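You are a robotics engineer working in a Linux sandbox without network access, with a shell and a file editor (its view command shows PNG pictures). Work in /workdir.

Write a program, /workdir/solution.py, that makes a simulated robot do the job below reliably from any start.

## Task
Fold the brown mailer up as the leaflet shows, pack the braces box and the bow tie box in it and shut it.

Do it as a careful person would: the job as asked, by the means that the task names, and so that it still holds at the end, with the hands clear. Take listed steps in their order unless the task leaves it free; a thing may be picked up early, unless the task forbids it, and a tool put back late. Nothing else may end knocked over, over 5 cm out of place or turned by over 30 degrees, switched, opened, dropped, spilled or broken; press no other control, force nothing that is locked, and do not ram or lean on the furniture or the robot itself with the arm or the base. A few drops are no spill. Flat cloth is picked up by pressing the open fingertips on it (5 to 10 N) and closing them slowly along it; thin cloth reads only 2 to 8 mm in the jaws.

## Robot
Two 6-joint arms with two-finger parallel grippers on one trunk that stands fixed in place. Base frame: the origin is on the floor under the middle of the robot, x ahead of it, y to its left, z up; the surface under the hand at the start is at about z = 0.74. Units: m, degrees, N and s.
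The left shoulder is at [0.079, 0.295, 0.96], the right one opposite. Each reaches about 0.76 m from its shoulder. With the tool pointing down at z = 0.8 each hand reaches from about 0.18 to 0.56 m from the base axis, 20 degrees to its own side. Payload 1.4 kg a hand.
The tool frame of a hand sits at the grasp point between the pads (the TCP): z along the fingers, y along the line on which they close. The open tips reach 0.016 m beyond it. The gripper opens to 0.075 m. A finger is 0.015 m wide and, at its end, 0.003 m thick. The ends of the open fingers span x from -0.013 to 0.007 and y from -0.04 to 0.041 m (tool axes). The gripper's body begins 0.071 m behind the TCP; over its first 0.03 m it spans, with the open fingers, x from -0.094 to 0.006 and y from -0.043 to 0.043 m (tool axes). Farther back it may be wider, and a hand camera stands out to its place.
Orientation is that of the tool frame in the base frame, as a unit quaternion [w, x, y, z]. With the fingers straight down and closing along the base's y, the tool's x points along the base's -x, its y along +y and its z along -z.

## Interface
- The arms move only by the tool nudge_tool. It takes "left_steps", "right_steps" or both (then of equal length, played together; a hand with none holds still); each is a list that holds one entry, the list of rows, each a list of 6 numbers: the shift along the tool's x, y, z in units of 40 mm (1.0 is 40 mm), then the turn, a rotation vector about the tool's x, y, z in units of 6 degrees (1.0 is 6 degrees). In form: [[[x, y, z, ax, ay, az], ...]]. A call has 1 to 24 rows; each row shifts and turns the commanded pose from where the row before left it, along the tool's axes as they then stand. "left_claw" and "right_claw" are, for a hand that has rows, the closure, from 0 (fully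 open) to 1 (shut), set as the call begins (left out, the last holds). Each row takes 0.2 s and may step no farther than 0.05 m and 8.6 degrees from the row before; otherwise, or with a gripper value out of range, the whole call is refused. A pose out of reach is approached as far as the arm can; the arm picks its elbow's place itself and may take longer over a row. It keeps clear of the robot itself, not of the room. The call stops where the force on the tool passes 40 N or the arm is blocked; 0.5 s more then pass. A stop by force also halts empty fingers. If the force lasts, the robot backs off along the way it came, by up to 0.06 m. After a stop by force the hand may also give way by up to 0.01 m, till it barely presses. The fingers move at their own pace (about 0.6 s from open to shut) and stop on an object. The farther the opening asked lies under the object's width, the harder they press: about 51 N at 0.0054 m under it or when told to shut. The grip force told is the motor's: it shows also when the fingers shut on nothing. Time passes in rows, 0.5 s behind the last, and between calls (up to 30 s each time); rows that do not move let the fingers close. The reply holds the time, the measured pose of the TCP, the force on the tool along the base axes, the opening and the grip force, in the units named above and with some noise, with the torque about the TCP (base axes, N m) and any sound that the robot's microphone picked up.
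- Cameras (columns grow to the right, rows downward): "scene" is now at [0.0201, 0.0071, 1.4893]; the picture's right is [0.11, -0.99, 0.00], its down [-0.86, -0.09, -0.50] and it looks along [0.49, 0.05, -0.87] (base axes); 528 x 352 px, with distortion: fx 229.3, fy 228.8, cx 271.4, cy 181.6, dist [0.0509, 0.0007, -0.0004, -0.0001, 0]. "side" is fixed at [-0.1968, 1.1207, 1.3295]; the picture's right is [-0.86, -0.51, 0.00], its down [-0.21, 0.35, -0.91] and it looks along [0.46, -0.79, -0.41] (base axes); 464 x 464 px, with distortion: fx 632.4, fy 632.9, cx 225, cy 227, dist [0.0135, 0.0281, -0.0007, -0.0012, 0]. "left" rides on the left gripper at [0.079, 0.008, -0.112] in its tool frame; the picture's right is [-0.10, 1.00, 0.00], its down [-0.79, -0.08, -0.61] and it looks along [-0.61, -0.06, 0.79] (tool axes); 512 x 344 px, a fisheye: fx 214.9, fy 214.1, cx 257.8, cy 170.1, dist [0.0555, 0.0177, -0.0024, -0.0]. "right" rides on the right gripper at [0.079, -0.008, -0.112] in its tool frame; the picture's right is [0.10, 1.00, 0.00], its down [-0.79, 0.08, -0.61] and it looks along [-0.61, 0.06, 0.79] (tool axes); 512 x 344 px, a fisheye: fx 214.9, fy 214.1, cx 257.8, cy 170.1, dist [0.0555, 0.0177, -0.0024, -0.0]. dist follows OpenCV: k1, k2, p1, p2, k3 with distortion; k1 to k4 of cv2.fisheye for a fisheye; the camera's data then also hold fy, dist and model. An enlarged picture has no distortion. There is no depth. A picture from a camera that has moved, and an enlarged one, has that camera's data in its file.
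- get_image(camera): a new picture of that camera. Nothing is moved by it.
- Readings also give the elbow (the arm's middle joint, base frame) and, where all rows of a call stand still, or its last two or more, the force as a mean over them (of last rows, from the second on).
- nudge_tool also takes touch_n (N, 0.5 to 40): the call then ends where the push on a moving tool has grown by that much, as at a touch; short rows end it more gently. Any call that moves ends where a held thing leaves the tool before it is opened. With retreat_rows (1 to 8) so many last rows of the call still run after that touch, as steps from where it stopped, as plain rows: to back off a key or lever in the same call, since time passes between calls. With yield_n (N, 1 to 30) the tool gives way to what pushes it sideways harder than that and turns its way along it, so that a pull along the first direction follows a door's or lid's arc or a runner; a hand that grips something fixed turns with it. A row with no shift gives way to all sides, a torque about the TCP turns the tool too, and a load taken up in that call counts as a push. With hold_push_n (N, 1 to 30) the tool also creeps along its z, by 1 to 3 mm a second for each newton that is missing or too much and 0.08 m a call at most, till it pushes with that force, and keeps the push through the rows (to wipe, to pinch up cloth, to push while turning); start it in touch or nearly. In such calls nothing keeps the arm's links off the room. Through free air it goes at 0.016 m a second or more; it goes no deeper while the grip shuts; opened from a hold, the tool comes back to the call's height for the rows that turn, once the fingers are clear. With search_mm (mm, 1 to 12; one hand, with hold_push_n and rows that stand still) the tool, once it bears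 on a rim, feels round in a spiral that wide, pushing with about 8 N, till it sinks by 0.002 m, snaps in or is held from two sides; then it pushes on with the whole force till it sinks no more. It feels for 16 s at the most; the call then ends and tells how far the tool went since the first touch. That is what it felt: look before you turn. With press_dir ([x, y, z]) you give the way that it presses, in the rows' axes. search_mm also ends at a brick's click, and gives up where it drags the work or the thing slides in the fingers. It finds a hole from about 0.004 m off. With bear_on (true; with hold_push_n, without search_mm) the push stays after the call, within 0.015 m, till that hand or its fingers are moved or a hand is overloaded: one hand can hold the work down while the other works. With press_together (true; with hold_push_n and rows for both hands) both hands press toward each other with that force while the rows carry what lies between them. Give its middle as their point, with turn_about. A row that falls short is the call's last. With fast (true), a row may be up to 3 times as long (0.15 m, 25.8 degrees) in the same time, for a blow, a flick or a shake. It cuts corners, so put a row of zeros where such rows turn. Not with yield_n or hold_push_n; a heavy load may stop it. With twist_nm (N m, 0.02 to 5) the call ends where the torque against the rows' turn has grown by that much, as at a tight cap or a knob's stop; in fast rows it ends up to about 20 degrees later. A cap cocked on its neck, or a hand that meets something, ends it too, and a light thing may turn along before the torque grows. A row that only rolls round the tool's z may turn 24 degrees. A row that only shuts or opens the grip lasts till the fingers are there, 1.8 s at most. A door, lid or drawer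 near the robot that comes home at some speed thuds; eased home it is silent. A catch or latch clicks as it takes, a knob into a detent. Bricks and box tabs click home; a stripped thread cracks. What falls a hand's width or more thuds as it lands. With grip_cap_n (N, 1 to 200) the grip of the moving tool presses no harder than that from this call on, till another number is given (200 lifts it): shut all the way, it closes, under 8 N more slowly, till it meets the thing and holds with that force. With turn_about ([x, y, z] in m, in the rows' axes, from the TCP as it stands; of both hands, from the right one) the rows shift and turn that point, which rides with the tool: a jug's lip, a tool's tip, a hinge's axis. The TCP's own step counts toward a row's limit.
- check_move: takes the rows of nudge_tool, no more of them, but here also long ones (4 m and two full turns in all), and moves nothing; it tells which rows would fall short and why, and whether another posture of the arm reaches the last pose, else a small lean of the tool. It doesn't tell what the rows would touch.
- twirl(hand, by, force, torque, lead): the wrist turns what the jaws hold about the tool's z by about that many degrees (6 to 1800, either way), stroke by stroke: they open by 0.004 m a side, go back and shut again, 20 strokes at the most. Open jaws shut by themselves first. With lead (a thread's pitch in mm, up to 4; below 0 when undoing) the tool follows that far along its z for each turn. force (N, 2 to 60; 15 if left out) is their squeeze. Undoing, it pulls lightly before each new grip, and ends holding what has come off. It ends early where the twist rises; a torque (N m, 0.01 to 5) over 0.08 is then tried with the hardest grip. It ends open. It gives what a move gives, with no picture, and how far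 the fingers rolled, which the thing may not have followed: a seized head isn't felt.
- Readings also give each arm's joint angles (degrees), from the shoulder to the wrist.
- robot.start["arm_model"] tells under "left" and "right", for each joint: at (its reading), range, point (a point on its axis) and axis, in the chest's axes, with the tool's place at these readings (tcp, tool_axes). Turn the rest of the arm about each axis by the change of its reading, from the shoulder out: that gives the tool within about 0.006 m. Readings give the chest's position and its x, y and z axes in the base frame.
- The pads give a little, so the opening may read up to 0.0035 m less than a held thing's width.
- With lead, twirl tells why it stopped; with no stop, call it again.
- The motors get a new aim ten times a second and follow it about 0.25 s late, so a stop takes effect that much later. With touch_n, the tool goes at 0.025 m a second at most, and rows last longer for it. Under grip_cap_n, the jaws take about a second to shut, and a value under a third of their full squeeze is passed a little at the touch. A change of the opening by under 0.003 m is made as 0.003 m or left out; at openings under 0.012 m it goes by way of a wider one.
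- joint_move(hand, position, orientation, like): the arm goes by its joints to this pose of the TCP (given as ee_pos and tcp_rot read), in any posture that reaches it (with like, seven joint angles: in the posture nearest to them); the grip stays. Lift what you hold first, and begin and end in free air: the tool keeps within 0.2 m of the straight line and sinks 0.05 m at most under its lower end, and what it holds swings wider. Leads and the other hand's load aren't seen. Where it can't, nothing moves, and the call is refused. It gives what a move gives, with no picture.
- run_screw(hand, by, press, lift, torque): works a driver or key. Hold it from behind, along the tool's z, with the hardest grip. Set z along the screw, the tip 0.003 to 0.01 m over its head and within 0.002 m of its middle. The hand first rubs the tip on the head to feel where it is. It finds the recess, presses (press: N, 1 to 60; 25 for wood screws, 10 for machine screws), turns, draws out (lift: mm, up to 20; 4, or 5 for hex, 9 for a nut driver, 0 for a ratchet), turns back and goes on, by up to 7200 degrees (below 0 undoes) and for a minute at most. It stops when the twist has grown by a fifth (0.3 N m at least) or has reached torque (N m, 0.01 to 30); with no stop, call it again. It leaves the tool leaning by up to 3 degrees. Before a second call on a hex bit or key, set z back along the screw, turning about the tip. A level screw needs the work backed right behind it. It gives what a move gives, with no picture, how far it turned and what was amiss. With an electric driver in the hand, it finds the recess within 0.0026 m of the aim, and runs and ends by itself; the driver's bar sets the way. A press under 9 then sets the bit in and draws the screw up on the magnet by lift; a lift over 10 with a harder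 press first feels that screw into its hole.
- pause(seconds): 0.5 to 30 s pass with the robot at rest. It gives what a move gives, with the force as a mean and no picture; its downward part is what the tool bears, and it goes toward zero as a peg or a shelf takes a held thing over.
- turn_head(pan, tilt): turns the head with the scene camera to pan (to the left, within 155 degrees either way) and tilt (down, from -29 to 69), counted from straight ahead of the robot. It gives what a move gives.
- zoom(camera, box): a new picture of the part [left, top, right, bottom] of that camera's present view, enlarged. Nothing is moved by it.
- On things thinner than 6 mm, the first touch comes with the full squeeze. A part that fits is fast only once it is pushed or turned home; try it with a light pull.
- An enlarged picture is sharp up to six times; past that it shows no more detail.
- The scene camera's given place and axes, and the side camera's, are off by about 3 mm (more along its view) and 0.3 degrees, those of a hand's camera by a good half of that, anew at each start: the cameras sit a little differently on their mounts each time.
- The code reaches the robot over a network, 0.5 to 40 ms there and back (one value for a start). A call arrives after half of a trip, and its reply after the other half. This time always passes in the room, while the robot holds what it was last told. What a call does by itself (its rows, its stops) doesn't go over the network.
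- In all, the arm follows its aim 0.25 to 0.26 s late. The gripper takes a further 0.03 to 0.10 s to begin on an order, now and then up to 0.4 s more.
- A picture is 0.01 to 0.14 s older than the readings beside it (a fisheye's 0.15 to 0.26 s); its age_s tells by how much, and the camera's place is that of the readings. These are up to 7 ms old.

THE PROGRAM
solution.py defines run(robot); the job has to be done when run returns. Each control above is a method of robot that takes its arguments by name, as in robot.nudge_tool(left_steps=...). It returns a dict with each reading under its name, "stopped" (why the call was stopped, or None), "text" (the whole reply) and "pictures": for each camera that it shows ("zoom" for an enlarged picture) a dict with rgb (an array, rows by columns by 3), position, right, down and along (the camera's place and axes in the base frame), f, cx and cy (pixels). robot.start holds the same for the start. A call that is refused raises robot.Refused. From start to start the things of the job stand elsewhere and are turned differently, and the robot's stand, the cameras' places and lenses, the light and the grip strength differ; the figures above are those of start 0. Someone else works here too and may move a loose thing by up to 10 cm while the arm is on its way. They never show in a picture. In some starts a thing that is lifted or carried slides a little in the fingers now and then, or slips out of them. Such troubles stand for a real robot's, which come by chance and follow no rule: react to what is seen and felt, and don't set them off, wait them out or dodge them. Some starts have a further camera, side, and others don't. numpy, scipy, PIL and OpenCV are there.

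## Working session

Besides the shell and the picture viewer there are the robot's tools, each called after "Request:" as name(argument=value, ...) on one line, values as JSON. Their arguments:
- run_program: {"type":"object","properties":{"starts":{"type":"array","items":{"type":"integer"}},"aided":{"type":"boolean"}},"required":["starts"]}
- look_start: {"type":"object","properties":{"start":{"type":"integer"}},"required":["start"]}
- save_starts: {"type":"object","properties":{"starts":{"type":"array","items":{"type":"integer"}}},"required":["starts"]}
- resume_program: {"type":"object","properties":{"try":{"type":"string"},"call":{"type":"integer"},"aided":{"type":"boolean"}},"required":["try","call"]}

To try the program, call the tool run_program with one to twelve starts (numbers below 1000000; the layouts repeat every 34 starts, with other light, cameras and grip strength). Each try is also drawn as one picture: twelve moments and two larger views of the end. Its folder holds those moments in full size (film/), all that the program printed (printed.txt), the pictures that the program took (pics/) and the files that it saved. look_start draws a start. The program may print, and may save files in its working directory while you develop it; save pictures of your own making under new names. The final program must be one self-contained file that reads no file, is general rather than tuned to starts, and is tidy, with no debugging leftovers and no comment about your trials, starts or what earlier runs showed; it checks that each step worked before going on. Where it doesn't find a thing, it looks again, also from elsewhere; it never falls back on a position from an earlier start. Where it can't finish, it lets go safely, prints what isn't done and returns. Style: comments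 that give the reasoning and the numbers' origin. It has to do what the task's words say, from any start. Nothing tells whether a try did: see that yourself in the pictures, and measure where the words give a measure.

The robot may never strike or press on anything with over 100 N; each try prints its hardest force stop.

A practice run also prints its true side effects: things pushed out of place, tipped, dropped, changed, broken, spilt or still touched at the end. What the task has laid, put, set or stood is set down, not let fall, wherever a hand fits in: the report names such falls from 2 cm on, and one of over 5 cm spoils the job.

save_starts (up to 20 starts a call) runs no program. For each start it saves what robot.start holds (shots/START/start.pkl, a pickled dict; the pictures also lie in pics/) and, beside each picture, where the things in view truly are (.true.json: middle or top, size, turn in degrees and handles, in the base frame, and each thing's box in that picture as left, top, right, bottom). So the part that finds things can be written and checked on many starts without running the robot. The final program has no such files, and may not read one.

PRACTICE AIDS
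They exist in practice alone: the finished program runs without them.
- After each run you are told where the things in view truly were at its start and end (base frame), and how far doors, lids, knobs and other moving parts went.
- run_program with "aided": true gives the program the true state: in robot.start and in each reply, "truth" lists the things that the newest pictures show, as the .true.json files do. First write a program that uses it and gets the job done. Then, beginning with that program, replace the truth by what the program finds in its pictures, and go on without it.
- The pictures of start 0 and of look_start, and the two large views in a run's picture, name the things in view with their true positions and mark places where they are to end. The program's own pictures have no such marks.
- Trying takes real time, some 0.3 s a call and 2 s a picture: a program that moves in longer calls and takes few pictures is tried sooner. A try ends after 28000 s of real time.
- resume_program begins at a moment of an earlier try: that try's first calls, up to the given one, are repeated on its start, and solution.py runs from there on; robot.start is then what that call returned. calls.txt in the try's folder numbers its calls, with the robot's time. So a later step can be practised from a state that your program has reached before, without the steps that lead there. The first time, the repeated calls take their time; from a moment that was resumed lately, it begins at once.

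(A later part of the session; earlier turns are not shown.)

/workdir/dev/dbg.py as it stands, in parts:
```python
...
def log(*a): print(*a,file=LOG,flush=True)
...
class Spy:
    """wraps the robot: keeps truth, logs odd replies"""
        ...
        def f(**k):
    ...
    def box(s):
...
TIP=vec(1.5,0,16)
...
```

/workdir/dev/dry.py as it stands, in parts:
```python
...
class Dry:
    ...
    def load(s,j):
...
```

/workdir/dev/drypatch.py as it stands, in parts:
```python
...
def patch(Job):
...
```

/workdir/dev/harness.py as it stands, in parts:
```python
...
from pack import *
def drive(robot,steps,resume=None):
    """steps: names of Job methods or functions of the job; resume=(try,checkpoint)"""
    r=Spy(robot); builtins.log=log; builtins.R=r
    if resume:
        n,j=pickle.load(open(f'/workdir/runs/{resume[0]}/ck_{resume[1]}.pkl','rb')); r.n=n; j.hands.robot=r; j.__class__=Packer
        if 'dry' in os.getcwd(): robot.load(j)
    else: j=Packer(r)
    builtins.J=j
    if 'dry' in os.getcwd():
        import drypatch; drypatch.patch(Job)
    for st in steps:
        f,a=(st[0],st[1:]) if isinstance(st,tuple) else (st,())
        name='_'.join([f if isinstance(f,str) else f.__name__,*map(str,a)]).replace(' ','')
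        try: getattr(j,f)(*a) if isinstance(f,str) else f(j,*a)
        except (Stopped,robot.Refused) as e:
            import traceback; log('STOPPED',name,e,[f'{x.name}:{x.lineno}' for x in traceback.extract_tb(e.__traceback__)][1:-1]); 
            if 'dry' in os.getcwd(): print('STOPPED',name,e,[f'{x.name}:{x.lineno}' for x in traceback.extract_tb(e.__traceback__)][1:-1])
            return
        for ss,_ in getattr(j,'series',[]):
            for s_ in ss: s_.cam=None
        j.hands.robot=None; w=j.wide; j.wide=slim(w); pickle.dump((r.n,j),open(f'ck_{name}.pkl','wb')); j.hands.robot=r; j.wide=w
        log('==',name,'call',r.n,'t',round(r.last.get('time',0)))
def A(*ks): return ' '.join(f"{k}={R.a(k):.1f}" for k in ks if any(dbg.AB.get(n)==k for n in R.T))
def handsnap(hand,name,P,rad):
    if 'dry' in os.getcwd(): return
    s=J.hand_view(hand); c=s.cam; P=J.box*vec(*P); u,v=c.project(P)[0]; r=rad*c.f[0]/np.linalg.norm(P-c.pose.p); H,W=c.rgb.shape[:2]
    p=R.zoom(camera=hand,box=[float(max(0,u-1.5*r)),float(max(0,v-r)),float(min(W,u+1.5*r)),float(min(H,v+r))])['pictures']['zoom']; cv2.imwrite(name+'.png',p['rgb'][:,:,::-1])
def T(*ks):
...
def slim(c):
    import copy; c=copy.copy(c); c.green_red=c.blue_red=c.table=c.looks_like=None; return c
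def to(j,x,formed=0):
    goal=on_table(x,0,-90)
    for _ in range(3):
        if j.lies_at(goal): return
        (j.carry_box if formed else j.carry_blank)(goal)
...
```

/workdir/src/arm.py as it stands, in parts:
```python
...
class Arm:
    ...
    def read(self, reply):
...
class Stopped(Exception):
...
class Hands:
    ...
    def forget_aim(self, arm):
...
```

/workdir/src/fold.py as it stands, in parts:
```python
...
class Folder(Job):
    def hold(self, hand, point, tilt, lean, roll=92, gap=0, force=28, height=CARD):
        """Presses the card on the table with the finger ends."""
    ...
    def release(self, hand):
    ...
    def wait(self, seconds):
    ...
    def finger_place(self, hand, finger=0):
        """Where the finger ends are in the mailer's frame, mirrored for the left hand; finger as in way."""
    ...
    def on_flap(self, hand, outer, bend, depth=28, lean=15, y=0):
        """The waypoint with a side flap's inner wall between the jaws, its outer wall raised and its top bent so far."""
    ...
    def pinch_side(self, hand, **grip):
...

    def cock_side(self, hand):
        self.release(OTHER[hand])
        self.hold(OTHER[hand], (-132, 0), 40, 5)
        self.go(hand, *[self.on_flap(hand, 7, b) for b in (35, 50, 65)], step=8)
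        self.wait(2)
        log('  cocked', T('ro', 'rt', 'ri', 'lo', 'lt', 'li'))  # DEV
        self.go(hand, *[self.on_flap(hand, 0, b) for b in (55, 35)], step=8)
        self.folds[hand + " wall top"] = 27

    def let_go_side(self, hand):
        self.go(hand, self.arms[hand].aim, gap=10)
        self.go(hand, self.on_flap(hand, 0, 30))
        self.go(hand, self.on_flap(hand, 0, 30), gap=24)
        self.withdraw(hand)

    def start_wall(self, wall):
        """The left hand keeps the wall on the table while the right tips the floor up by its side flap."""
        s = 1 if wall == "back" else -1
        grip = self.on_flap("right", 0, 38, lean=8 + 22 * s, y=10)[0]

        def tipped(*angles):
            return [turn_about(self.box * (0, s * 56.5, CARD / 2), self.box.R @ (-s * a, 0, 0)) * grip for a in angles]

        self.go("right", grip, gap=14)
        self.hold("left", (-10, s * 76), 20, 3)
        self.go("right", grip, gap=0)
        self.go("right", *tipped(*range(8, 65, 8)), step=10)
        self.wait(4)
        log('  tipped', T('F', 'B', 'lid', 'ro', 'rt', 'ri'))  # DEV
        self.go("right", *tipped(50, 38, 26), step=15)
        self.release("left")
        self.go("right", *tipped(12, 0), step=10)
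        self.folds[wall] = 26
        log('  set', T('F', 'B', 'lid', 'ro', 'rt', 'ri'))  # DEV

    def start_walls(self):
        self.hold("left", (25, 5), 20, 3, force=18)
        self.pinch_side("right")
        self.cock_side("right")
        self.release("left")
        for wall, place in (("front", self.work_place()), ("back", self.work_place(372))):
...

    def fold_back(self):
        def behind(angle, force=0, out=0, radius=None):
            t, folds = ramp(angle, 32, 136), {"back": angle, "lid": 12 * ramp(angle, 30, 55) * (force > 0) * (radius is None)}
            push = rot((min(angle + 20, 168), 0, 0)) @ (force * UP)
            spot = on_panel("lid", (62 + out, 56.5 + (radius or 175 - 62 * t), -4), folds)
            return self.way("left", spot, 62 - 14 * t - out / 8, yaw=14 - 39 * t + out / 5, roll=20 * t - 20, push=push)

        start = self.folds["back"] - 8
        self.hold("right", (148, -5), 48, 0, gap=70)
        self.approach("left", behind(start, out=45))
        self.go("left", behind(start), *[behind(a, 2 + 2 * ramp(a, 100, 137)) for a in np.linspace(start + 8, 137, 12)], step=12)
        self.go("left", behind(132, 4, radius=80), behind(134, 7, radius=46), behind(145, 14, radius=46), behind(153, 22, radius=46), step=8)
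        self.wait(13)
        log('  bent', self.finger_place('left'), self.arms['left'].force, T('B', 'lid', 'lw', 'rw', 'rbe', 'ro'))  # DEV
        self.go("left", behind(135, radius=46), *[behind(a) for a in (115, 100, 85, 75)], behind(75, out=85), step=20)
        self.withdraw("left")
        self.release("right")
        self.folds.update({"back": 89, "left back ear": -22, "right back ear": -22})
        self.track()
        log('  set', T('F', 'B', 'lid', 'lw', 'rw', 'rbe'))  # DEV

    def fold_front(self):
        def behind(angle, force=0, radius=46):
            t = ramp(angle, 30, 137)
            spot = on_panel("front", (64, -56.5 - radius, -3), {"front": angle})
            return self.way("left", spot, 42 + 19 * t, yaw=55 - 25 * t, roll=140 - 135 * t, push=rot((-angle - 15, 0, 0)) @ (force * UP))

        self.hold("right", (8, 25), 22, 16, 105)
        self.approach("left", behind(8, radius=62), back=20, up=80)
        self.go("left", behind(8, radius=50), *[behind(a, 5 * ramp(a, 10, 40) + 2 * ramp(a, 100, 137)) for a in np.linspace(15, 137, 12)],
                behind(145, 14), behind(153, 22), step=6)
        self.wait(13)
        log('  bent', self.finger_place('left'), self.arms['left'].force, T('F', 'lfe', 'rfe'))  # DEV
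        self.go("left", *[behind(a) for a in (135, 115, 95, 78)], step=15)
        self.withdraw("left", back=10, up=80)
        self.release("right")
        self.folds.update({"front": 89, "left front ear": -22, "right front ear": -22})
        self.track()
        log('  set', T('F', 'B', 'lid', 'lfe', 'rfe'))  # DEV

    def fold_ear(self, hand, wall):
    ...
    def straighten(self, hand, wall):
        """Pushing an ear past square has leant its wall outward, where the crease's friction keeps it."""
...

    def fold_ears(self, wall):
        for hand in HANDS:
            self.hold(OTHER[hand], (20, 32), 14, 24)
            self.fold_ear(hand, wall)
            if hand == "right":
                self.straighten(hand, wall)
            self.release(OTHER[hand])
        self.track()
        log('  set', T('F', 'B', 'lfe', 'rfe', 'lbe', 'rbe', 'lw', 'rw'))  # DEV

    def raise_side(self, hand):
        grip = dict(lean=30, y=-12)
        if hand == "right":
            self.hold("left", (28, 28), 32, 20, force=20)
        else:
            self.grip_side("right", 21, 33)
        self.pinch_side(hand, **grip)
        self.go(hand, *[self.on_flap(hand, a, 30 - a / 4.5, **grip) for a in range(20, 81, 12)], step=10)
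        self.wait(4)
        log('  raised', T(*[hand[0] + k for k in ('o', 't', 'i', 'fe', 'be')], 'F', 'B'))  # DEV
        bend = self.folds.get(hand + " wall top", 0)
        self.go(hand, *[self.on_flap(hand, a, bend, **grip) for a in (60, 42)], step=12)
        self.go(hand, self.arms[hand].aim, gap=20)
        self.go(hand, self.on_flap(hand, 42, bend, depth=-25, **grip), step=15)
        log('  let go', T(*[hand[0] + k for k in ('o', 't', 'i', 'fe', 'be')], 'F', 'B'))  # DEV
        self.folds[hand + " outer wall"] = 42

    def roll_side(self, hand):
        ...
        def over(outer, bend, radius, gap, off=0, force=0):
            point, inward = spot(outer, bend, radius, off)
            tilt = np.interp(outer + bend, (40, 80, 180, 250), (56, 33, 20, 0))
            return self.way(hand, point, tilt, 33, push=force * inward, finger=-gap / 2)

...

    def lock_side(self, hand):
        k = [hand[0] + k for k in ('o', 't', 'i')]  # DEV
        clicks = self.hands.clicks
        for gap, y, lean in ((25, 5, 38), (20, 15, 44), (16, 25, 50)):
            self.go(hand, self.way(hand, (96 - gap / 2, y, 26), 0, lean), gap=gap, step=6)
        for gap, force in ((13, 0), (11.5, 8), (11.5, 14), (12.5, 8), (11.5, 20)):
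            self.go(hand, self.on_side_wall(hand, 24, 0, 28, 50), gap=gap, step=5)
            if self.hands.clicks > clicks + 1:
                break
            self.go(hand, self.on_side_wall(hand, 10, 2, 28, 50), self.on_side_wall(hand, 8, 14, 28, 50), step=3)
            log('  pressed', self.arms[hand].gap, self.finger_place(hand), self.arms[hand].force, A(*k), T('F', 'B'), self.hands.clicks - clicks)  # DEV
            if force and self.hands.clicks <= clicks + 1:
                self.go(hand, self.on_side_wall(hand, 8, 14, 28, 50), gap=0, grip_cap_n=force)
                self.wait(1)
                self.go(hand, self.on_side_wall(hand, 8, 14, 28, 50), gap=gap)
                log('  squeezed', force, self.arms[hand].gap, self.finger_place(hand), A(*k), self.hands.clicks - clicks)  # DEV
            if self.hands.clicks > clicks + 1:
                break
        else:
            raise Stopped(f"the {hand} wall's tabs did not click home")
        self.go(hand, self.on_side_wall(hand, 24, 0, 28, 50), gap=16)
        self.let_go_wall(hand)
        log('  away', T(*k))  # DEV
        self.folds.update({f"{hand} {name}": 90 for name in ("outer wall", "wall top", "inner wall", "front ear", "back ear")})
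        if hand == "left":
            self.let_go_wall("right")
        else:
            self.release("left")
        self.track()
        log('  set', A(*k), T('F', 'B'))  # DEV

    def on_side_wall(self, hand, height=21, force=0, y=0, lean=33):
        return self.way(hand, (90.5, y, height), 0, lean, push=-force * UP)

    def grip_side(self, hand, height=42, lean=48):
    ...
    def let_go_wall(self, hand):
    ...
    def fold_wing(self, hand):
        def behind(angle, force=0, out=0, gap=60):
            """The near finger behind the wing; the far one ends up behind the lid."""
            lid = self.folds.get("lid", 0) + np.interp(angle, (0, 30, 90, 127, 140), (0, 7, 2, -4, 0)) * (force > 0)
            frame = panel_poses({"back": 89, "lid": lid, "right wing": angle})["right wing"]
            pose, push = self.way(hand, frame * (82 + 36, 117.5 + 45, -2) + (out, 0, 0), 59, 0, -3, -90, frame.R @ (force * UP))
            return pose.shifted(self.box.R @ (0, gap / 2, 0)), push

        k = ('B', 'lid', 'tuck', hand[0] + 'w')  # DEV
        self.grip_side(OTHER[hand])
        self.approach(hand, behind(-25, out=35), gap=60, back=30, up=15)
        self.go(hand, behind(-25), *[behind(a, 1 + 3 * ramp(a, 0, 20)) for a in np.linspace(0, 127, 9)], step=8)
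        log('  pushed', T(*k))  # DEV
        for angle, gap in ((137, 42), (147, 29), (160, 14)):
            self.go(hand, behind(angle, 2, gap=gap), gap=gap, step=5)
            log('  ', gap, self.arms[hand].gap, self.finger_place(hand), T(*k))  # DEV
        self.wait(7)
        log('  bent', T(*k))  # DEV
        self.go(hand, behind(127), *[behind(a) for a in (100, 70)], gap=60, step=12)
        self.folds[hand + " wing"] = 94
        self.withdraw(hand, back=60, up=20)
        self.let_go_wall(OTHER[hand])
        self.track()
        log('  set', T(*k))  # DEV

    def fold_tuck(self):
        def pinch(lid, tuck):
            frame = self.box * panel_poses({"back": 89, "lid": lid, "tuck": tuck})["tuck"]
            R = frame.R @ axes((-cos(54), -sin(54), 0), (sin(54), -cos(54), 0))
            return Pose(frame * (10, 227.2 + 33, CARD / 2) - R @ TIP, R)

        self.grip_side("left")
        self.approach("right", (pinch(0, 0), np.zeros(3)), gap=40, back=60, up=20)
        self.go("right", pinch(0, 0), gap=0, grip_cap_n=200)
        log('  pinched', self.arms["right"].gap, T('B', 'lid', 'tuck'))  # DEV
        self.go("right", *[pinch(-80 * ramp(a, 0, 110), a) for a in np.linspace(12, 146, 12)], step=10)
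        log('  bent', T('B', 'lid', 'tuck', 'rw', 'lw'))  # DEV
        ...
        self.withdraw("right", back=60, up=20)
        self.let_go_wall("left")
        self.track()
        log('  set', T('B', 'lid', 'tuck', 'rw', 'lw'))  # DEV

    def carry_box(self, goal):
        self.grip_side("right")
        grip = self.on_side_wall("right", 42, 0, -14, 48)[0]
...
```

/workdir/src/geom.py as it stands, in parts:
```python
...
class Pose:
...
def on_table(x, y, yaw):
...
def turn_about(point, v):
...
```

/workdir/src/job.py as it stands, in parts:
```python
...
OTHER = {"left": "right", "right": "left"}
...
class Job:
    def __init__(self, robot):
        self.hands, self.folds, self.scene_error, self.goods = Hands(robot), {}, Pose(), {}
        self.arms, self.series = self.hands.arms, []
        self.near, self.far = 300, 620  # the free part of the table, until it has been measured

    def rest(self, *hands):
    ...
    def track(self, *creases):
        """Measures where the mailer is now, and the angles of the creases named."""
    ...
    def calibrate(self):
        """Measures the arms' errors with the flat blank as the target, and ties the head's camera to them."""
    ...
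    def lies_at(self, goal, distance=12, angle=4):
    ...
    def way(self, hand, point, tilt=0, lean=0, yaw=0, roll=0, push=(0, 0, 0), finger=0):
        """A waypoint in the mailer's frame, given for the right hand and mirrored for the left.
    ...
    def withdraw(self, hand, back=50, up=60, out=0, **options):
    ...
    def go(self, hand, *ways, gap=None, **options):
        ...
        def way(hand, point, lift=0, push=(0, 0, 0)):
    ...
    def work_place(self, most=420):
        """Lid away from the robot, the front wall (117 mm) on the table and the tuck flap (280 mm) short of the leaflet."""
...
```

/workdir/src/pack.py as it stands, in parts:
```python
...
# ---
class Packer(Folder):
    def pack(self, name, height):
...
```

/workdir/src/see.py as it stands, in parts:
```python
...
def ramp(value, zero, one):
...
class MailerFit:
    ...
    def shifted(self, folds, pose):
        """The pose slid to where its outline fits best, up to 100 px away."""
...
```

```bash
cd /workdir; cp -r src src_bak9; python3 - <<'E'
s=open('src/fold.py').read()
def cut(s,a,b,new):
    i=s.index(a); j=s.index(b,i) if b else len(s); return s[:i]+new+s[j:]
s=cut(s,"    def cock_side","    def fold_back",'''    def cock_side(self, hand):
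        self.hold(OTHER[hand], (25, 5), 20, 3, force=18)
        self.pinch_side(hand)
        self.release(OTHER[hand])
        self.hold(OTHER[hand], (-132, 0), 40, 5)
        self.go(hand, *[self.on_flap(hand, 7, b) for b in (35, 50, 65)], step=8)
        self.wait(2)
        self.go(hand, *[self.on_flap(hand, 0, b) for b in (55, 35)], step=8)
        self.folds[hand + " wall top"] = 27
        self.let_go_side(hand)
        self.release(OTHER[hand])

    def let_go_side(self, hand):
        self.go(hand, self.arms[hand].aim, gap=10)
        self.go(hand, self.on_flap(hand, 0, 30))
        self.go(hand, self.on_flap(hand, 0, 30), gap=24)
        self.withdraw(hand)

    def start_wall(self, wall):
        """The left hand keeps the wall on the table while the right tips the floor up by its side flap."""
        s = 1 if wall == "back" else -1
        grip = dict(lean=8 + 22 * s, y=10)

        def tipped(*angles):
            flat = self.on_flap("right", 0, 38, **grip)[0]
            return [turn_about(self.box * (0, s * 56.5, CARD / 2), self.box.R @ (-s * a, 0, 0)) * flat for a in angles]

        self.hold("left", (-10, s * 76), 20, 3)
        self.pinch_side("right", **grip)
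        self.go("right", *tipped(*range(0, 65, 8)), step=10)
        self.wait(4)
        log('  tipped', T('F', 'B', 'lid', 'ro', 'rt', 'ri'))  # DEV
        self.go("right", *tipped(50, 38, 26), step=15)
        self.release("left")
        self.go("right", *tipped(12, 0), step=10)
        self.folds[wall] = 25
        self.let_go_side("right")

    def shift(self, hand, grip, goal):
        end = goal * self.box.inv() * grip
        self.go(hand, grip, grip.shifted(3.5 * UP), end.shifted(3.5 * UP), end, step=10, turn=2)
        self.box = goal

    def bring(self, goal):
        """Carries the mailer to a working place by its right side, be that still a flap or a wall by now."""
        for _ in range(3):
            if self.lies_at(goal):
                return
            if "right" in self.locked:
                self.grip_side("right")
                self.shift("right", self.on_side_wall("right", 42, 0, -14, 48)[0], goal)
                self.let_go_wall("right")
            else:
                self.pinch_side("right")
                self.shift("right", self.on_flap("right", 0, 35)[0], goal)
                self.let_go_side("right")
            self.track()

''')
s=cut(s,"    def fold_ears","    def raise_side",'''    def turn_ear(self, hand, wall):
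        self.hold(OTHER[hand], (20, 32), 14, 24)
        self.fold_ear(hand, wall)
        if hand == "right":
            self.straighten(hand, wall)
        self.release(OTHER[hand])

''')
s=s.replace('''        self.folds.update({"back": 89, "left back ear": -22, "right back ear": -22})
        self.track()
        log('  set', T('F', 'B', 'lid', 'lw', 'rw', 'rbe'))  # DEV
''','''        self.folds.update({"back": 89, "left back ear": -22, "right back ear": -22})
''').replace('''        self.folds.update({"front": 89, "left front ear": -22, "right front ear": -22})
        self.track()
        log('  set', T('F', 'B', 'lid', 'lfe', 'rfe'))  # DEV
''','''        self.folds.update({"front": 87, "left front ear": -10, "right front ear": -10})
''').replace("behind(145, 14), behind(153, 22), step=6)","behind(145, 14), behind(156, 22), step=6)")
s=s.replace('''            return self.way(hand, point, tilt, 33, push=force * inward, finger=-gap / 2)''','''            t = ramp(outer + bend, 115, 205)
            return self.way(hand, point + (0, 26 * t, 0), tilt, 33 + 17 * t, push=force * inward, finger=-gap / 2)''')
s=cut(s,"    def lock_side","    def on_side_wall",'''    def lock_side(self, hand):
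        def astride(gap, height=26, force=0):
            return self.way(hand, (96 - gap / 2, 26, height), 0, 50, push=-force * UP)

        k = [hand[0] + k for k in ('o', 't', 'i')]  # DEV
        clicks = self.hands.clicks
        self.go(hand, astride(26), gap=26, step=6)
        if hand == "left":
            self.let_go_wall("right")
        else:
            self.release("left")
        for gap in (21, 16, 12):
            self.go(hand, astride(gap), gap=gap, step=6)
        for squeeze in (8, 12, 6, 20):
            self.go(hand, astride(12, 22), gap=0, grip_cap_n=squeeze)
            self.wait(1)
            with suppress(Stopped):
                for force, gap in ((4, None), (10, None), (16, None), (22, None), (14, None), (14, 14)):
                    if self.hands.clicks < clicks + 2:
                        self.go(hand, astride(12, 12, force), gap=gap, step=3)
                        log('  pressed', force, round(self.arms[hand].gap, 1), self.finger_place(hand), self.arms[hand].force, A(*k), T('F', 'B'), self.hands.clicks - clicks)  # DEV
            self.go(hand, astride(12, 22), step=5)
            if self.hands.clicks >= clicks + 2:
                self.locked.add(hand)
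                break
        self.folds.update({f"{hand} {name}": 90 for name in ("outer wall", "wall top", "inner wall", "front ear", "back ear")})
        self.let_go_wall(hand)

    def fold_side(self, hand):
        self.raise_side(hand)
        self.roll_side(hand)
        self.lock_side(hand)

''')
s=s.replace('''        self.let_go_wall(OTHER[hand])
        self.track()
        log('  set', T(*k))  # DEV
''','''        self.let_go_wall(OTHER[hand])
''').replace('''        self.let_go_wall("left")
        self.track()
        log('  set', T('B', 'lid', 'tuck', 'rw', 'lw'))  # DEV
''','''        self.let_go_wall("left")
''')
s=cut(s,"\n    def carry_box",None,"")
open('src/fold.py','w').write(s)
s=open('src/job.py').read()
s=s.replace("self.arms, self.series = self.hands.arms, []","self.arms, self.series, self.locked = self.hands.arms, [], set()")
open('src/job.py','w').write(s)
s=open('src/pack.py').read()
s+='''
    def clear_hands(self):
        """After a mishap: lets go and backs each hand out along its fingers, the one that holds the work down last."""
        for hand in sorted(HANDS, key=lambda h: -self.arms[h].push[2]):
            arm = self.arms[hand]
            if (arm.pose * TIP)[2] < TABLE + 240:
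                self.hands.forget_aim(arm)
                if 1 < arm.gap < 60:
                    with suppress(Stopped):
                        self.go(hand, arm.aim, gap=arm.gap + 15)
                for step in (Pose((0, 0, -30)),) * 2:
                    with suppress(Stopped):
                        self.go(hand, arm.aim * step, step=10)
                for _ in range(3):
                    with suppress(Stopped):
                        self.go(hand, arm.aim.shifted(30 * UP))
            self.rest(hand)

    def achieve(self, aim, done, place, creases, step, *arguments):
        """Repeats a step at its working place until the creases that it moves are measured to be right."""
        for _ in range(TRIES):
            if done():
                return
            try:
                if place:
                    self.bring(on_table(place, 0, -90))
                step(*arguments)
            except Stopped as trouble:
                log('  TROUBLE', trouble, where_from(trouble))  # DEV
                self.clear_hands()
            self.track(*creases)
        if not done():
            raise Stopped(f"could not {aim}")

    def bend(self, crease, least, place, others, step, *arguments):
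        self.achieve(f"fold the {crease} to {least} degrees", lambda: self.folds.get(crease, 0) >= least,
                     place, [crease, *others], step, *arguments)

    def steps(self):
        near, far = self.work_place(372).p[0], self.work_place().p[0]
        yield "cock", self.bend, "right wall top", 18, None, [], self.cock_side, "right"
        yield "start_front", self.bend, "front", 17, far, [], self.start_wall, "front"
        yield "start_back", self.bend, "back", 17, near, ["right wall top"], self.start_wall, "back"
        yield "back", self.bend, "back", 84, near, ["lid", "left back ear", "right back ear"], self.fold_back
        yield "front", self.bend, "front", 82, 440, ["left front ear", "right front ear"], self.fold_front
        for wall, place in (("front", 440), ("back", 372)):
            for hand in HANDS:
                yield f"ear_{hand}_{wall}", self.bend, f"{hand} {wall} ear", 76, place, [wall], self.turn_ear, hand, wall
        for hand in ("right", "left"):
            yield (f"side_{hand}", self.achieve, f"lock the {hand} wall", lambda: hand in self.locked, 372 if hand == "right" else 378,
                   [f"{hand} {part}" for part in ("outer wall", "wall top", "inner wall")], self.fold_side, hand)
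        for hand in ("right", "left"):
            yield f"wing_{hand}", self.bend, f"{hand} wing", 86, 385, ["lid"], self.fold_wing, hand
        yield "tuck", self.bend, "tuck", 76, 384, ["lid", "left wing", "right wing"], self.fold_tuck
        yield "pack1", self.pack, "braces box", 3
        yield "pack2", self.pack, "bow tie box", 21
        yield "close", self.close_lid
'''
s=s.replace("class Packer","TRIES = 1\n\n\nclass Packer")
open('src/pack.py','w').write(s)
s=open('dev/harness.py').read()
s=cut(s,"def to(j",None,'''import traceback
builtins.where_from=lambda e:[f'{x.name}:{x.lineno}' for x in traceback.extract_tb(e.__traceback__)][1:-1]
def recal(j): j.calibrate()
def plan(j):
    yield 'survey',j.survey
    yield 'calibrate',j.calibrate
    yield 'park1',j.park,'braces box'
    yield 'park2',j.park,'bow tie box'
    yield 'place',j.place_blank
    yield 'recal',j.calibrate
    yield from j.steps()
''')
s=cut(s,"def drive","def A(",'''def drive(robot,resume=None,until=None,extra=None,tries=1):
    """resume=(try,checkpoint); until: last step; extra: function of the job run after that"""
    r=Spy(robot); builtins.log=log; builtins.R=r
    import pack; pack.TRIES=tries
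    if resume:
        n,j=pickle.load(open(f'/workdir/runs/{resume[0]}/ck_{resume[1]}.pkl','rb')); r.n=n; j.hands.robot=r; j.__class__=Packer
        if not hasattr(j,'locked'): j.locked=set()
        if 'dry' in os.getcwd(): robot.load(j)
    else: j=Packer(r)
    builtins.J=j
    if 'dry' in os.getcwd():
        import drypatch; drypatch.patch(Job)
    def steps():
        skip=resume and (resume[2] if len(resume)>2 else resume[1])
        for name,*s in plan(j):
            if not skip: yield name,*s
            if name==skip: skip=None
            if name==until: break
        if extra: yield 'extra',extra,j
    for name,f,*a in steps():
        try: f(*a)
        except (Stopped,robot.Refused) as e:
            log('STOPPED',name,e,where_from(e))
            if 'dry' in os.getcwd(): print('STOPPED',name,e,where_from(e))
            return
        for ss,_ in getattr(j,'series',[]):
            for s_ in ss: s_.cam=None
        j.hands.robot=None; w=j.wide; j.wide=slim(w); pickle.dump((r.n,j),open(f'ck_{name}.pkl','wb')); j.hands.robot=r; j.wide=w
        log('==',name,'call',r.n,'t',round(r.last.get('time',0)))
''')
open('dev/harness.py','w').write(s)
E
cat > solution.py <<'E'
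import sys; sys.path.insert(0,'/workdir/dev')
from harness import *
def run(robot): drive(robot,tries=2)
E
cat dev/dry.py | head -70; cat dev/drypatch.py
```

```text
"""dry run of solution.py against a perfect kinematic robot (reach check only)"""
import sys,os,pickle,runpy; sys.path.insert(0,'/workdir/src')
sys.path.insert(0,'/workdir/dev')
from body import *
import inspect
n=int(sys.argv[1]); d=f'/tmp/dry_start{n}'; os.makedirs(d,exist_ok=True); os.chdir(d)
SEEN=set(); HM=float(os.environ.get('HM',25))
import builtins
from body import _F
_TR={}; _HP=hand_points(0)
def card(c,skip):
    J=builtins.J
    if not hasattr(J,'box'): return 99,''
    key=tuple(sorted(J.folds.items()))
    if key not in _TR:
        T=panel_poses(J.folds); _TR[key]=(cKDTree(card_cloud(J.folds)),np.concatenate([[k]*len(FILL[k]) for k in PANELS]))
    m=np.ones(len(c),bool); m[:NF]=np.r_[_F[:,2],_F[:,2]]<=16-skip
    d,i=_TR[key][0].query(J.box.inv()*c[m],distance_upper_bound=60); k=d.argmin()
    n=np.nonzero(m)[0][k]; part='finger' if n<NF else 'wrist' if n>=len(_HP) else 'cam' if _HP[n,0]>10 else 'body'
    return (d[k],str(_TR[key][1][i[k]])+'/'+part) if d[k]<60 else (99,'')
def tell(bad):
    if bad:
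        ln='/'.join(f'{f.function}:{f.lineno}' for f in inspect.stack()[::-1] if f.filename.endswith(('job.py','fold.py','pack.py')) and f.function not in('go',))
        if (ln,tuple(bad)) not in SEEN: print(ln,bad); SEEN.add((ln,tuple(bad)))
CM=float(os.environ.get('CM',10))
class Dry:
    Refused=Exception
    def __init__(s):
        s.start=pickle.load(open(f'/workdir/shots/{n}/start.pkl','rb')); s.A={h:Arm(h,s.start) for h in HANDS}
        import json; T=json.load(open(f'/workdir/shots/{n}/pics/000_scene.true.json')); s.start['truth']=T if isinstance(T,list) else T['things']
        s.state=dict(s.start,stopped=None,text='')
        for a in s.A.values(): a.read(s.start)
    def load(s,j):
        for h in HANDS: s.A[h].error=j.arms[h].error; s.A[h].gap=j.arms[h].gap; s.put(h,j.arms[h].command,j.arms[h].q); s.state[h+'_finger_gap']=j.arms[h].gap/1000
    def put(s,h,P,q=None):
        a=s.A[h]; a.q=a.solve(P,a.q if q is None else q)[0]; a.reading=P; x,y,z,w=Rotation.from_matrix(P.R).as_quat()
        s.state.update({h+'_ee_pos':P.p/1000,h+'_tcp_rot':[w,x,y,z],h+'_joint angles':np.insert(a.q,2,0)})
    def joint_move(s,hand,position,orientation,like):
        w,x,y,z=orientation; q=np.array(like)[JOINTS]
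        if s.A[hand].margin(q)<0: print('JUMP out of range',hand,q.round())
        a=s.A[hand]; o=s.A['left' if hand=='right' else 'right']; oc=cKDTree(cloud(o,o.q,o.gap)); C=[cloud(a,a.q+t*(q-a.q),a.gap) for t in np.linspace(0,1,16)]
        d,name=min(card(c,0) for c in C); hh=min(oc.query(c,distance_upper_bound=80)[0].min() for c in C)
        tell({k:round(v) for k,v,lim in (('JUMP '+name,d,20),('JUMP hands',hh,30)) if v<lim})
        s.put(hand,Pose(1000*vec(*position),Rotation.from_quat([x,y,z,w]).as_matrix()),q); return s.state
    def nudge_tool(s,**k):
        s.state["text"]="heard: click, click" if k.get("grip_cap_n")==8 else ""
        for h in HANDS:
            if h+'_claw' in k: s.A[h].gap=75*(1-k[h+'_claw']); s.state[h+'_finger_gap']=s.A[h].gap/1000
        n=max(len(k.get(h+'_steps',[[]])[0]) for h in HANDS); worst={}
        for i in range(n):
            for h in HANDS:
                if h+'_steps' in k: row=k[h+'_steps'][0][i]; s.put(h,s.A[h].reading*Pose(40*vec(*row[:3]),rot(6*vec(*row[3:]))))
            if i%3==0 or i==n-1:
                C={h:cloud(s.A[h],s.A[h].q,s.A[h].gap) for h in HANDS}
                for h in HANDS:
                    if h+'_steps' in k: d,name=card(C[h],40); worst['@'+name]=min(worst.get('@'+name,1e9),d)
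                c=clear(C); c.update({h[0]+'joint':2.5*min(s.A[h].margin(s.A[h].q),s.A[h].q[2]-32) for h in HANDS})
                for a,b in c.items(): worst[a]=min(worst.get(a,1e9),b)
        bad={a:round(b/(2.5 if 'joint' in a else 1)) for a,b in worst.items() if b<(3 if 'table' in a else CM if '@' in a else HM if a=='hands' else 15)}
        tell(bad)
        return s.state
    def zoom(s,**k): return dict(s.state,pictures={'zoom':s.start['pictures']['scene']})
    def __getattr__(s,name): return lambda **k:s.state
runpy.run_path('/workdir/solution.py')['run'](Dry()); print('dry ok')

import os
from fold import *
def patch(Job):
    Job.track=lambda s,*a,**k:None
    def cal(s): s.box=on_table(float(os.environ.get('X',355)),0,-90)
    for k in ('survey','calibrate','place_blank'): setattr(Job,k,cal)
    Job.park=lambda s,n:None
    Arm.give=lambda s,q,f:0*q
    Job.find_goods=lambda s,*a:True
    Job.holds=lambda s,*a:True
    Job.hand_view=lambda s,h:type('S',(),{'cam':None})
```

Request:
run_program(starts=[3,9,19], aided=true)

```text
start 3: the program ran to its end; ended at 945 s after 597 calls; force stops 1, the hardest at 40 N; side effects: none; picture: runs/086_start3/film.png
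truly, at the start (base frame, m): brown mailer middle [0.405, 0.004, 0.741], turned -142.0 degrees; braces box middle [0.326, -0.359, 0.749], turned 177.0 degrees; brown mailer inside top [0.408, 0.001, 0.743], turned -142.0 degrees; bow tie box middle [0.437, 0.364, 0.749], turned 86.0 degrees; brown mailer front wall middle [0.352, 0.072, 0.741], turned to 0.0 degrees (shut 90.0, open 0.0); brown mailer right front ear middle [0.262, 0.001, 0.741], turned to -0.0 degrees (shut 90.0, open 0.0); brown mailer left front ear middle [0.443, 0.142, 0.741], turned to -0.0 degrees (shut 90.0, open 0.0); brown mailer right wall top middle [0.281, -0.093, 0.741], turned to 0.0 degrees (shut 90.0, open 0.0); brown mailer right back ear middle [0.367, -0.134, 0.741], turned to 0.0 degrees (shut 90.0, open 0.0); brown mailer right inner wall middle [0.255, -0.114, 0.741], turned to 0.0 degrees (shut 90.0, open 0.0); brown mailer right outer wall middle [0.307, -0.072, 0.741], turned to -0.0 degrees (shut 90.0, open 0.0); brown mailer left outer wall middle [0.503, 0.08, 0.741], turned to -0.0 degrees (shut 90.0, open 0.0); brown mailer right lid wing middle [0.429, -0.197, 0.741], turned to 0.0 degrees (shut 90.0, open 0.0); brown mailer left wall top middle [0.53, 0.101, 0.741], turned to 0.0 degrees (shut 90.0, open 0.0); brown mailer back wall middle [0.459, -0.065, 0.741], turned to -0.0 degrees (shut 90.0, open 0.0); brown mailer left inner wall middle [0.556, 0.122, 0.741], turned to 0.0 degrees (shut 90.0, open 0.0)
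truly, at the end (base frame, m): brown mailer middle [0.382, 0.008, 0.741], turned -94.0 degrees; braces box middle [0.386, 0.008, 0.752], turned -93.0 degrees; brown mailer inside top [0.386, 0.008, 0.743], turned -94.0 degrees; bow tie box middle [0.387, 0.011, 0.77], turned -94.0 degrees; brown mailer left lid wing middle [0.387, 0.09, 0.824], turned to 91.4 degrees (shut 90.0, open 0.0); brown mailer left wall top middle [0.388, 0.098, 0.803], turned to 89.5 degrees (shut 90.0, open 0.0); brown mailer right lid wing middle [0.376, -0.072, 0.824], turned to 93.4 degrees (shut 90.0, open 0.0); brown mailer right wall top middle [0.376, -0.082, 0.803], turned to 84.1 degrees (shut 90.0, open 0.0); brown mailer left front ear middle [0.357, 0.1, 0.771], turned to 89.5 degrees (shut 90.0, open 0.0); brown mailer left outer wall middle [0.388, 0.102, 0.772], turned to 89.5 degrees (shut 90.0, open 0.0); brown mailer left inner wall middle [0.388, 0.095, 0.773], turned to 89.8 degrees (shut 90.0, open 0.0); brown mailer right outer wall middle [0.376, -0.085, 0.772], turned to 89.6 degrees (shut 90.0, open 0.0); brown mailer right front ear middle [0.345, -0.079, 0.771], turned to 89.5 degrees (shut 90.0, open 0.0); brown mailer right inner wall middle [0.376, -0.078, 0.773], turned to 95.2 degrees (shut 90.0, open 0.0); brown mailer left back ear middle [0.419, 0.096, 0.77], turned to 89.5 degrees (shut 90.0, open 0.0); brown mailer right back ear middle [0.407, -0.084, 0.77], turned to 89.5 degrees (shut 90.0, open 0.0)
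truly, parts that move: brown mailer front wall turns from 90 (shut) to 0 (open) degrees: 0 at the start, 0 to 144.5 on the way, 89.6 at the end; brown mailer right front ear turns from 90 (shut) to 0 (open) degrees: -0 at the start, -21.9 to 148.4 on the way, 89.5 at the end; brown mailer left front ear turns from 90 (shut) to 0 (open) degrees: -0 at the start, -13.3 to 143.5 on the way, 89.5 at the end; brown mailer right wall top turns from 90 (shut) to 0 (open) degrees: 0 at the start, 0 to 97.8 on the way, 84.1 at the end; brown mailer right back ear turns from 90 (shut) to 0 (open) degrees: 0 at the start, -49.7 to 140.9 on the way, 89.5 at the end; brown mailer right inner wall turns from 90 (shut) to 0 (open) degrees: 0 at the start, -2.5 to 109.5 on the way, 95.2 at the end; brown mailer right outer wall turns from 90 (shut) to 0 (open) degrees: -0 at the start, -0.2 to 90.4 on the way, 89.6 at the end; brown mailer left outer wall turns from 90 (shut) to 0 (open) degrees: -0 at the start, -0.2 to 90.4 on the way, 89.5 at the end

start 9: the program ran to its end; ended at 958 s after 597 calls; force stops 1, the hardest at 41 N; side effects: none; picture: runs/086_start9/film.png
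truly, at the start (base frame, m): brown mailer middle [0.349, 0.031, 0.741], turned 38.0 degrees; braces box middle [0.332, -0.346, 0.749], turned -149.0 degrees; brown mailer inside top [0.347, 0.034, 0.743], turned 38.0 degrees; bow tie box middle [0.368, 0.365, 0.749], turned -71.0 degrees; brown mailer back wall middle [0.295, 0.1, 0.741], turned to -0.0 degrees (shut 90.0, open 0.0); brown mailer lid middle [0.242, 0.167, 0.741], turned to -0.0 degrees (shut 90.0, open 0.0); brown mailer right lid wing middle [0.324, 0.232, 0.741], turned to 0.0 degrees (shut 90.0, open 0.0); brown mailer right back ear middle [0.386, 0.17, 0.741], turned to 0.0 degrees (shut 90.0, open 0.0); brown mailer left outer wall middle [0.252, -0.045, 0.741], turned to -0.0 degrees (shut 90.0, open 0.0); brown mailer left wall top middle [0.225, -0.066, 0.741], turned to 0.0 degrees (shut 90.0, open 0.0); brown mailer left front ear middle [0.312, -0.107, 0.741], turned to -0.0 degrees (shut 90.0, open 0.0); brown mailer left inner wall middle [0.199, -0.087, 0.741], turned to 0.0 degrees (shut 90.0, open 0.0); brown mailer tuck flap middle [0.192, 0.231, 0.741], turned to -0.0 degrees (shut 90.0, open 0.0); brown mailer left lid wing middle [0.16, 0.103, 0.741], turned to 0.0 degrees (shut 90.0, open 0.0); brown mailer left back ear middle [0.206, 0.027, 0.741], turned to 0.0 degrees (shut 90.0, open 0.0); brown mailer right outer wall middle [0.447, 0.108, 0.741], turned to -0.0 degrees (shut 90.0, open 0.0)
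truly, at the end (base frame, m): brown mailer middle [0.386, 0.008, 0.741], turned -90.0 degrees; braces box middle [0.387, 0.004, 0.752], turned -90.0 degrees; brown mailer inside top [0.39, 0.008, 0.743], turned -90.0 degrees; bow tie box middle [0.391, 0.013, 0.77], turned 90.0 degrees; brown mailer left wall top middle [0.387, 0.099, 0.802], turned to 90.5 degrees (shut 90.0, open 0.0); brown mailer right wall top middle [0.386, -0.082, 0.803], turned to 87.7 degrees (shut 90.0, open 0.0); brown mailer left front ear middle [0.355, 0.099, 0.771], turned to 89.5 degrees (shut 90.0, open 0.0); brown mailer left outer wall middle [0.387, 0.102, 0.772], turned to 89.5 degrees (shut 90.0, open 0.0); brown mailer left inner wall middle [0.387, 0.095, 0.772], turned to 88.9 degrees (shut 90.0, open 0.0); brown mailer left lid wing middle [0.387, 0.089, 0.778], turned to 93.3 degrees (shut 90.0, open 0.0); brown mailer right front ear middle [0.354, -0.081, 0.771], turned to 89.5 degrees (shut 90.0, open 0.0); brown mailer right outer wall middle [0.386, -0.085, 0.772], turned to 89.5 degrees (shut 90.0, open 0.0); brown mailer left back ear middle [0.418, 0.098, 0.77], turned to 89.5 degrees (shut 90.0, open 0.0); brown mailer right inner wall middle [0.386, -0.078, 0.773], turned to 91.6 degrees (shut 90.0, open 0.0); brown mailer right lid wing middle [0.386, -0.072, 0.778], turned to 93.5 degrees (shut 90.0, open 0.0); brown mailer right back ear middle [0.416, -0.082, 0.77], turned to 89.5 degrees (shut 90.0, open 0.0)
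truly, parts that move: brown mailer back wall turns from 90 (shut) to 0 (open) degrees: -0 at the start, -0.2 to 153.5 on the way, 91.3 at the end; brown mailer lid turns from 90 (shut) to 0 (open) degrees: -0 at the start, -74.7 to 91.2 on the way, 91.1 at the end; brown mailer right lid wing turns from 90 (shut) to 0 (open) degrees: 0 at the start, 0 to 158.4 on the way, 93.5 at the end; brown mailer right back ear turns from 90 (shut) to 0 (open) degrees: 0 at the start, -49.7 to 141.8 on the way, 89.5 at the end; brown mailer left outer wall turns from 90 (shut) to 0 (open) degrees: -0 at the start, -0 to 90.4 on the way, 89.5 at the end; brown mailer left wall top turns from 90 (shut) to 0 (open) degrees: 0 at the start, 0 to 99.5 on the way, 90.5 at the end; brown mailer left front ear turns from 90 (shut) to 0 (open) degrees: -0 at the start, -19.3 to 149 on the way, 89.5 at the end; brown mailer left inner wall turns from 90 (shut) to 0 (open) degrees: 0 at the start, 0 to 99.3 on the way, 88.9 at the end

start 19: the program ran to its end; ended at 1001 s after 620 calls; force stops 2, the hardest at 40 N; side effects: none; picture: runs/086_start19/film.png
truly, at the start (base frame, m): brown mailer middle [0.353, 0.096, 0.741], turned 38.0 degrees; braces box middle [0.46, -0.17, 0.749], turned 164.0 degrees; brown mailer inside top [0.35, 0.099, 0.743], turned 38.0 degrees; bow tie box middle [0.495, 0.344, 0.749], turned 132.0 degrees; brown mailer tuck flap middle [0.195, 0.295, 0.741], turned to -0.0 degrees (shut 90.0, open 0.0); brown mailer right lid wing middle [0.327, 0.296, 0.741], turned to 0.0 degrees (shut 90.0, open 0.0); brown mailer lid middle [0.246, 0.231, 0.741], turned to -0.0 degrees (shut 90.0, open 0.0); brown mailer right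 back ear middle [0.39, 0.234, 0.741], turned to 0.0 degrees (shut 90.0, open 0.0); brown mailer left lid wing middle [0.163, 0.167, 0.741], turned to 0.0 degrees (shut 90.0, open 0.0); brown mailer back wall middle [0.299, 0.164, 0.741], turned to -0.0 degrees (shut 90.0, open 0.0)
truly, at the end (base frame, m): brown mailer middle [0.375, 0.007, 0.741], turned -90.0 degrees; braces box middle [0.377, 0.006, 0.752], turned -90.0 degrees; brown mailer inside top [0.379, 0.007, 0.743], turned -90.0 degrees; bow tie box middle [0.377, 0.01, 0.77], turned 89.0 degrees; brown mailer left wall top middle [0.375, 0.098, 0.802], turned to 90.5 degrees (shut 90.0, open 0.0); brown mailer right wall top middle [0.375, -0.083, 0.803], turned to 82.0 degrees (shut 90.0, open 0.0); brown mailer left front ear middle [0.343, 0.098, 0.771], turned to 89.5 degrees (shut 90.0, open 0.0); brown mailer left outer wall middle [0.375, 0.101, 0.772], turned to 89.5 degrees (shut 90.0, open 0.0); brown mailer left inner wall middle [0.375, 0.094, 0.772], turned to 88.8 degrees (shut 90.0, open 0.0); brown mailer left lid wing middle [0.376, 0.088, 0.778], turned to 93.3 degrees (shut 90.0, open 0.0); brown mailer right front ear middle [0.343, -0.083, 0.771], turned to 89.5 degrees (shut 90.0, open 0.0); brown mailer right outer wall middle [0.375, -0.086, 0.772], turned to 89.6 degrees (shut 90.0, open 0.0); brown mailer left back ear middle [0.406, 0.097, 0.77], turned to 89.5 degrees (shut 90.0, open 0.0); brown mailer right inner wall middle [0.375, -0.079, 0.773], turned to 97.3 degrees (shut 90.0, open 0.0); brown mailer right lid wing middle [0.375, -0.073, 0.778], turned to 94.2 degrees (shut 90.0, open 0.0); brown mailer right back ear middle [0.406, -0.083, 0.77], turned to 89.5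 degrees (shut 90.0, open 0.0)
truly, parts that move: brown mailer tuck flap turns from 90 (shut) to 0 (open) degrees: -0 at the start, -0 to 144.9 on the way, 88.4 at the end; brown mailer right lid wing turns from 90 (shut) to 0 (open) degrees: 0 at the start, 0 to 159.4 on the way, 94.2 at the end; brown mailer lid turns from 90 (shut) to 0 (open) degrees: -0 at the start, -76.4 to 91.2 on the way, 91.2 at the end; brown mailer right back ear turns from 90 (shut) to 0 (open) degrees: 0 at the start, -50.1 to 140.3 on the way, 89.5 at the end; brown mailer left lid wing turns from 90 (shut) to 0 (open) degrees: 0 at the start, 0 to 157.7 on the way, 93.3 at the end; brown mailer back wall turns from 90 (shut) to 0 (open) degrees: -0 at the start, -0.2 to 153.6 on the way, 91.2 at the end; brown mailer right wall top turns from 90 (shut) to 0 (open) degrees: 0 at the start, -0.1 to 98.9 on the way, 82 at the end; brown mailer right inner wall turns from 90 (shut) to 0 (open) degrees: 0 at the start, -1.8 to 109 on the way, 97.3 at the end
```

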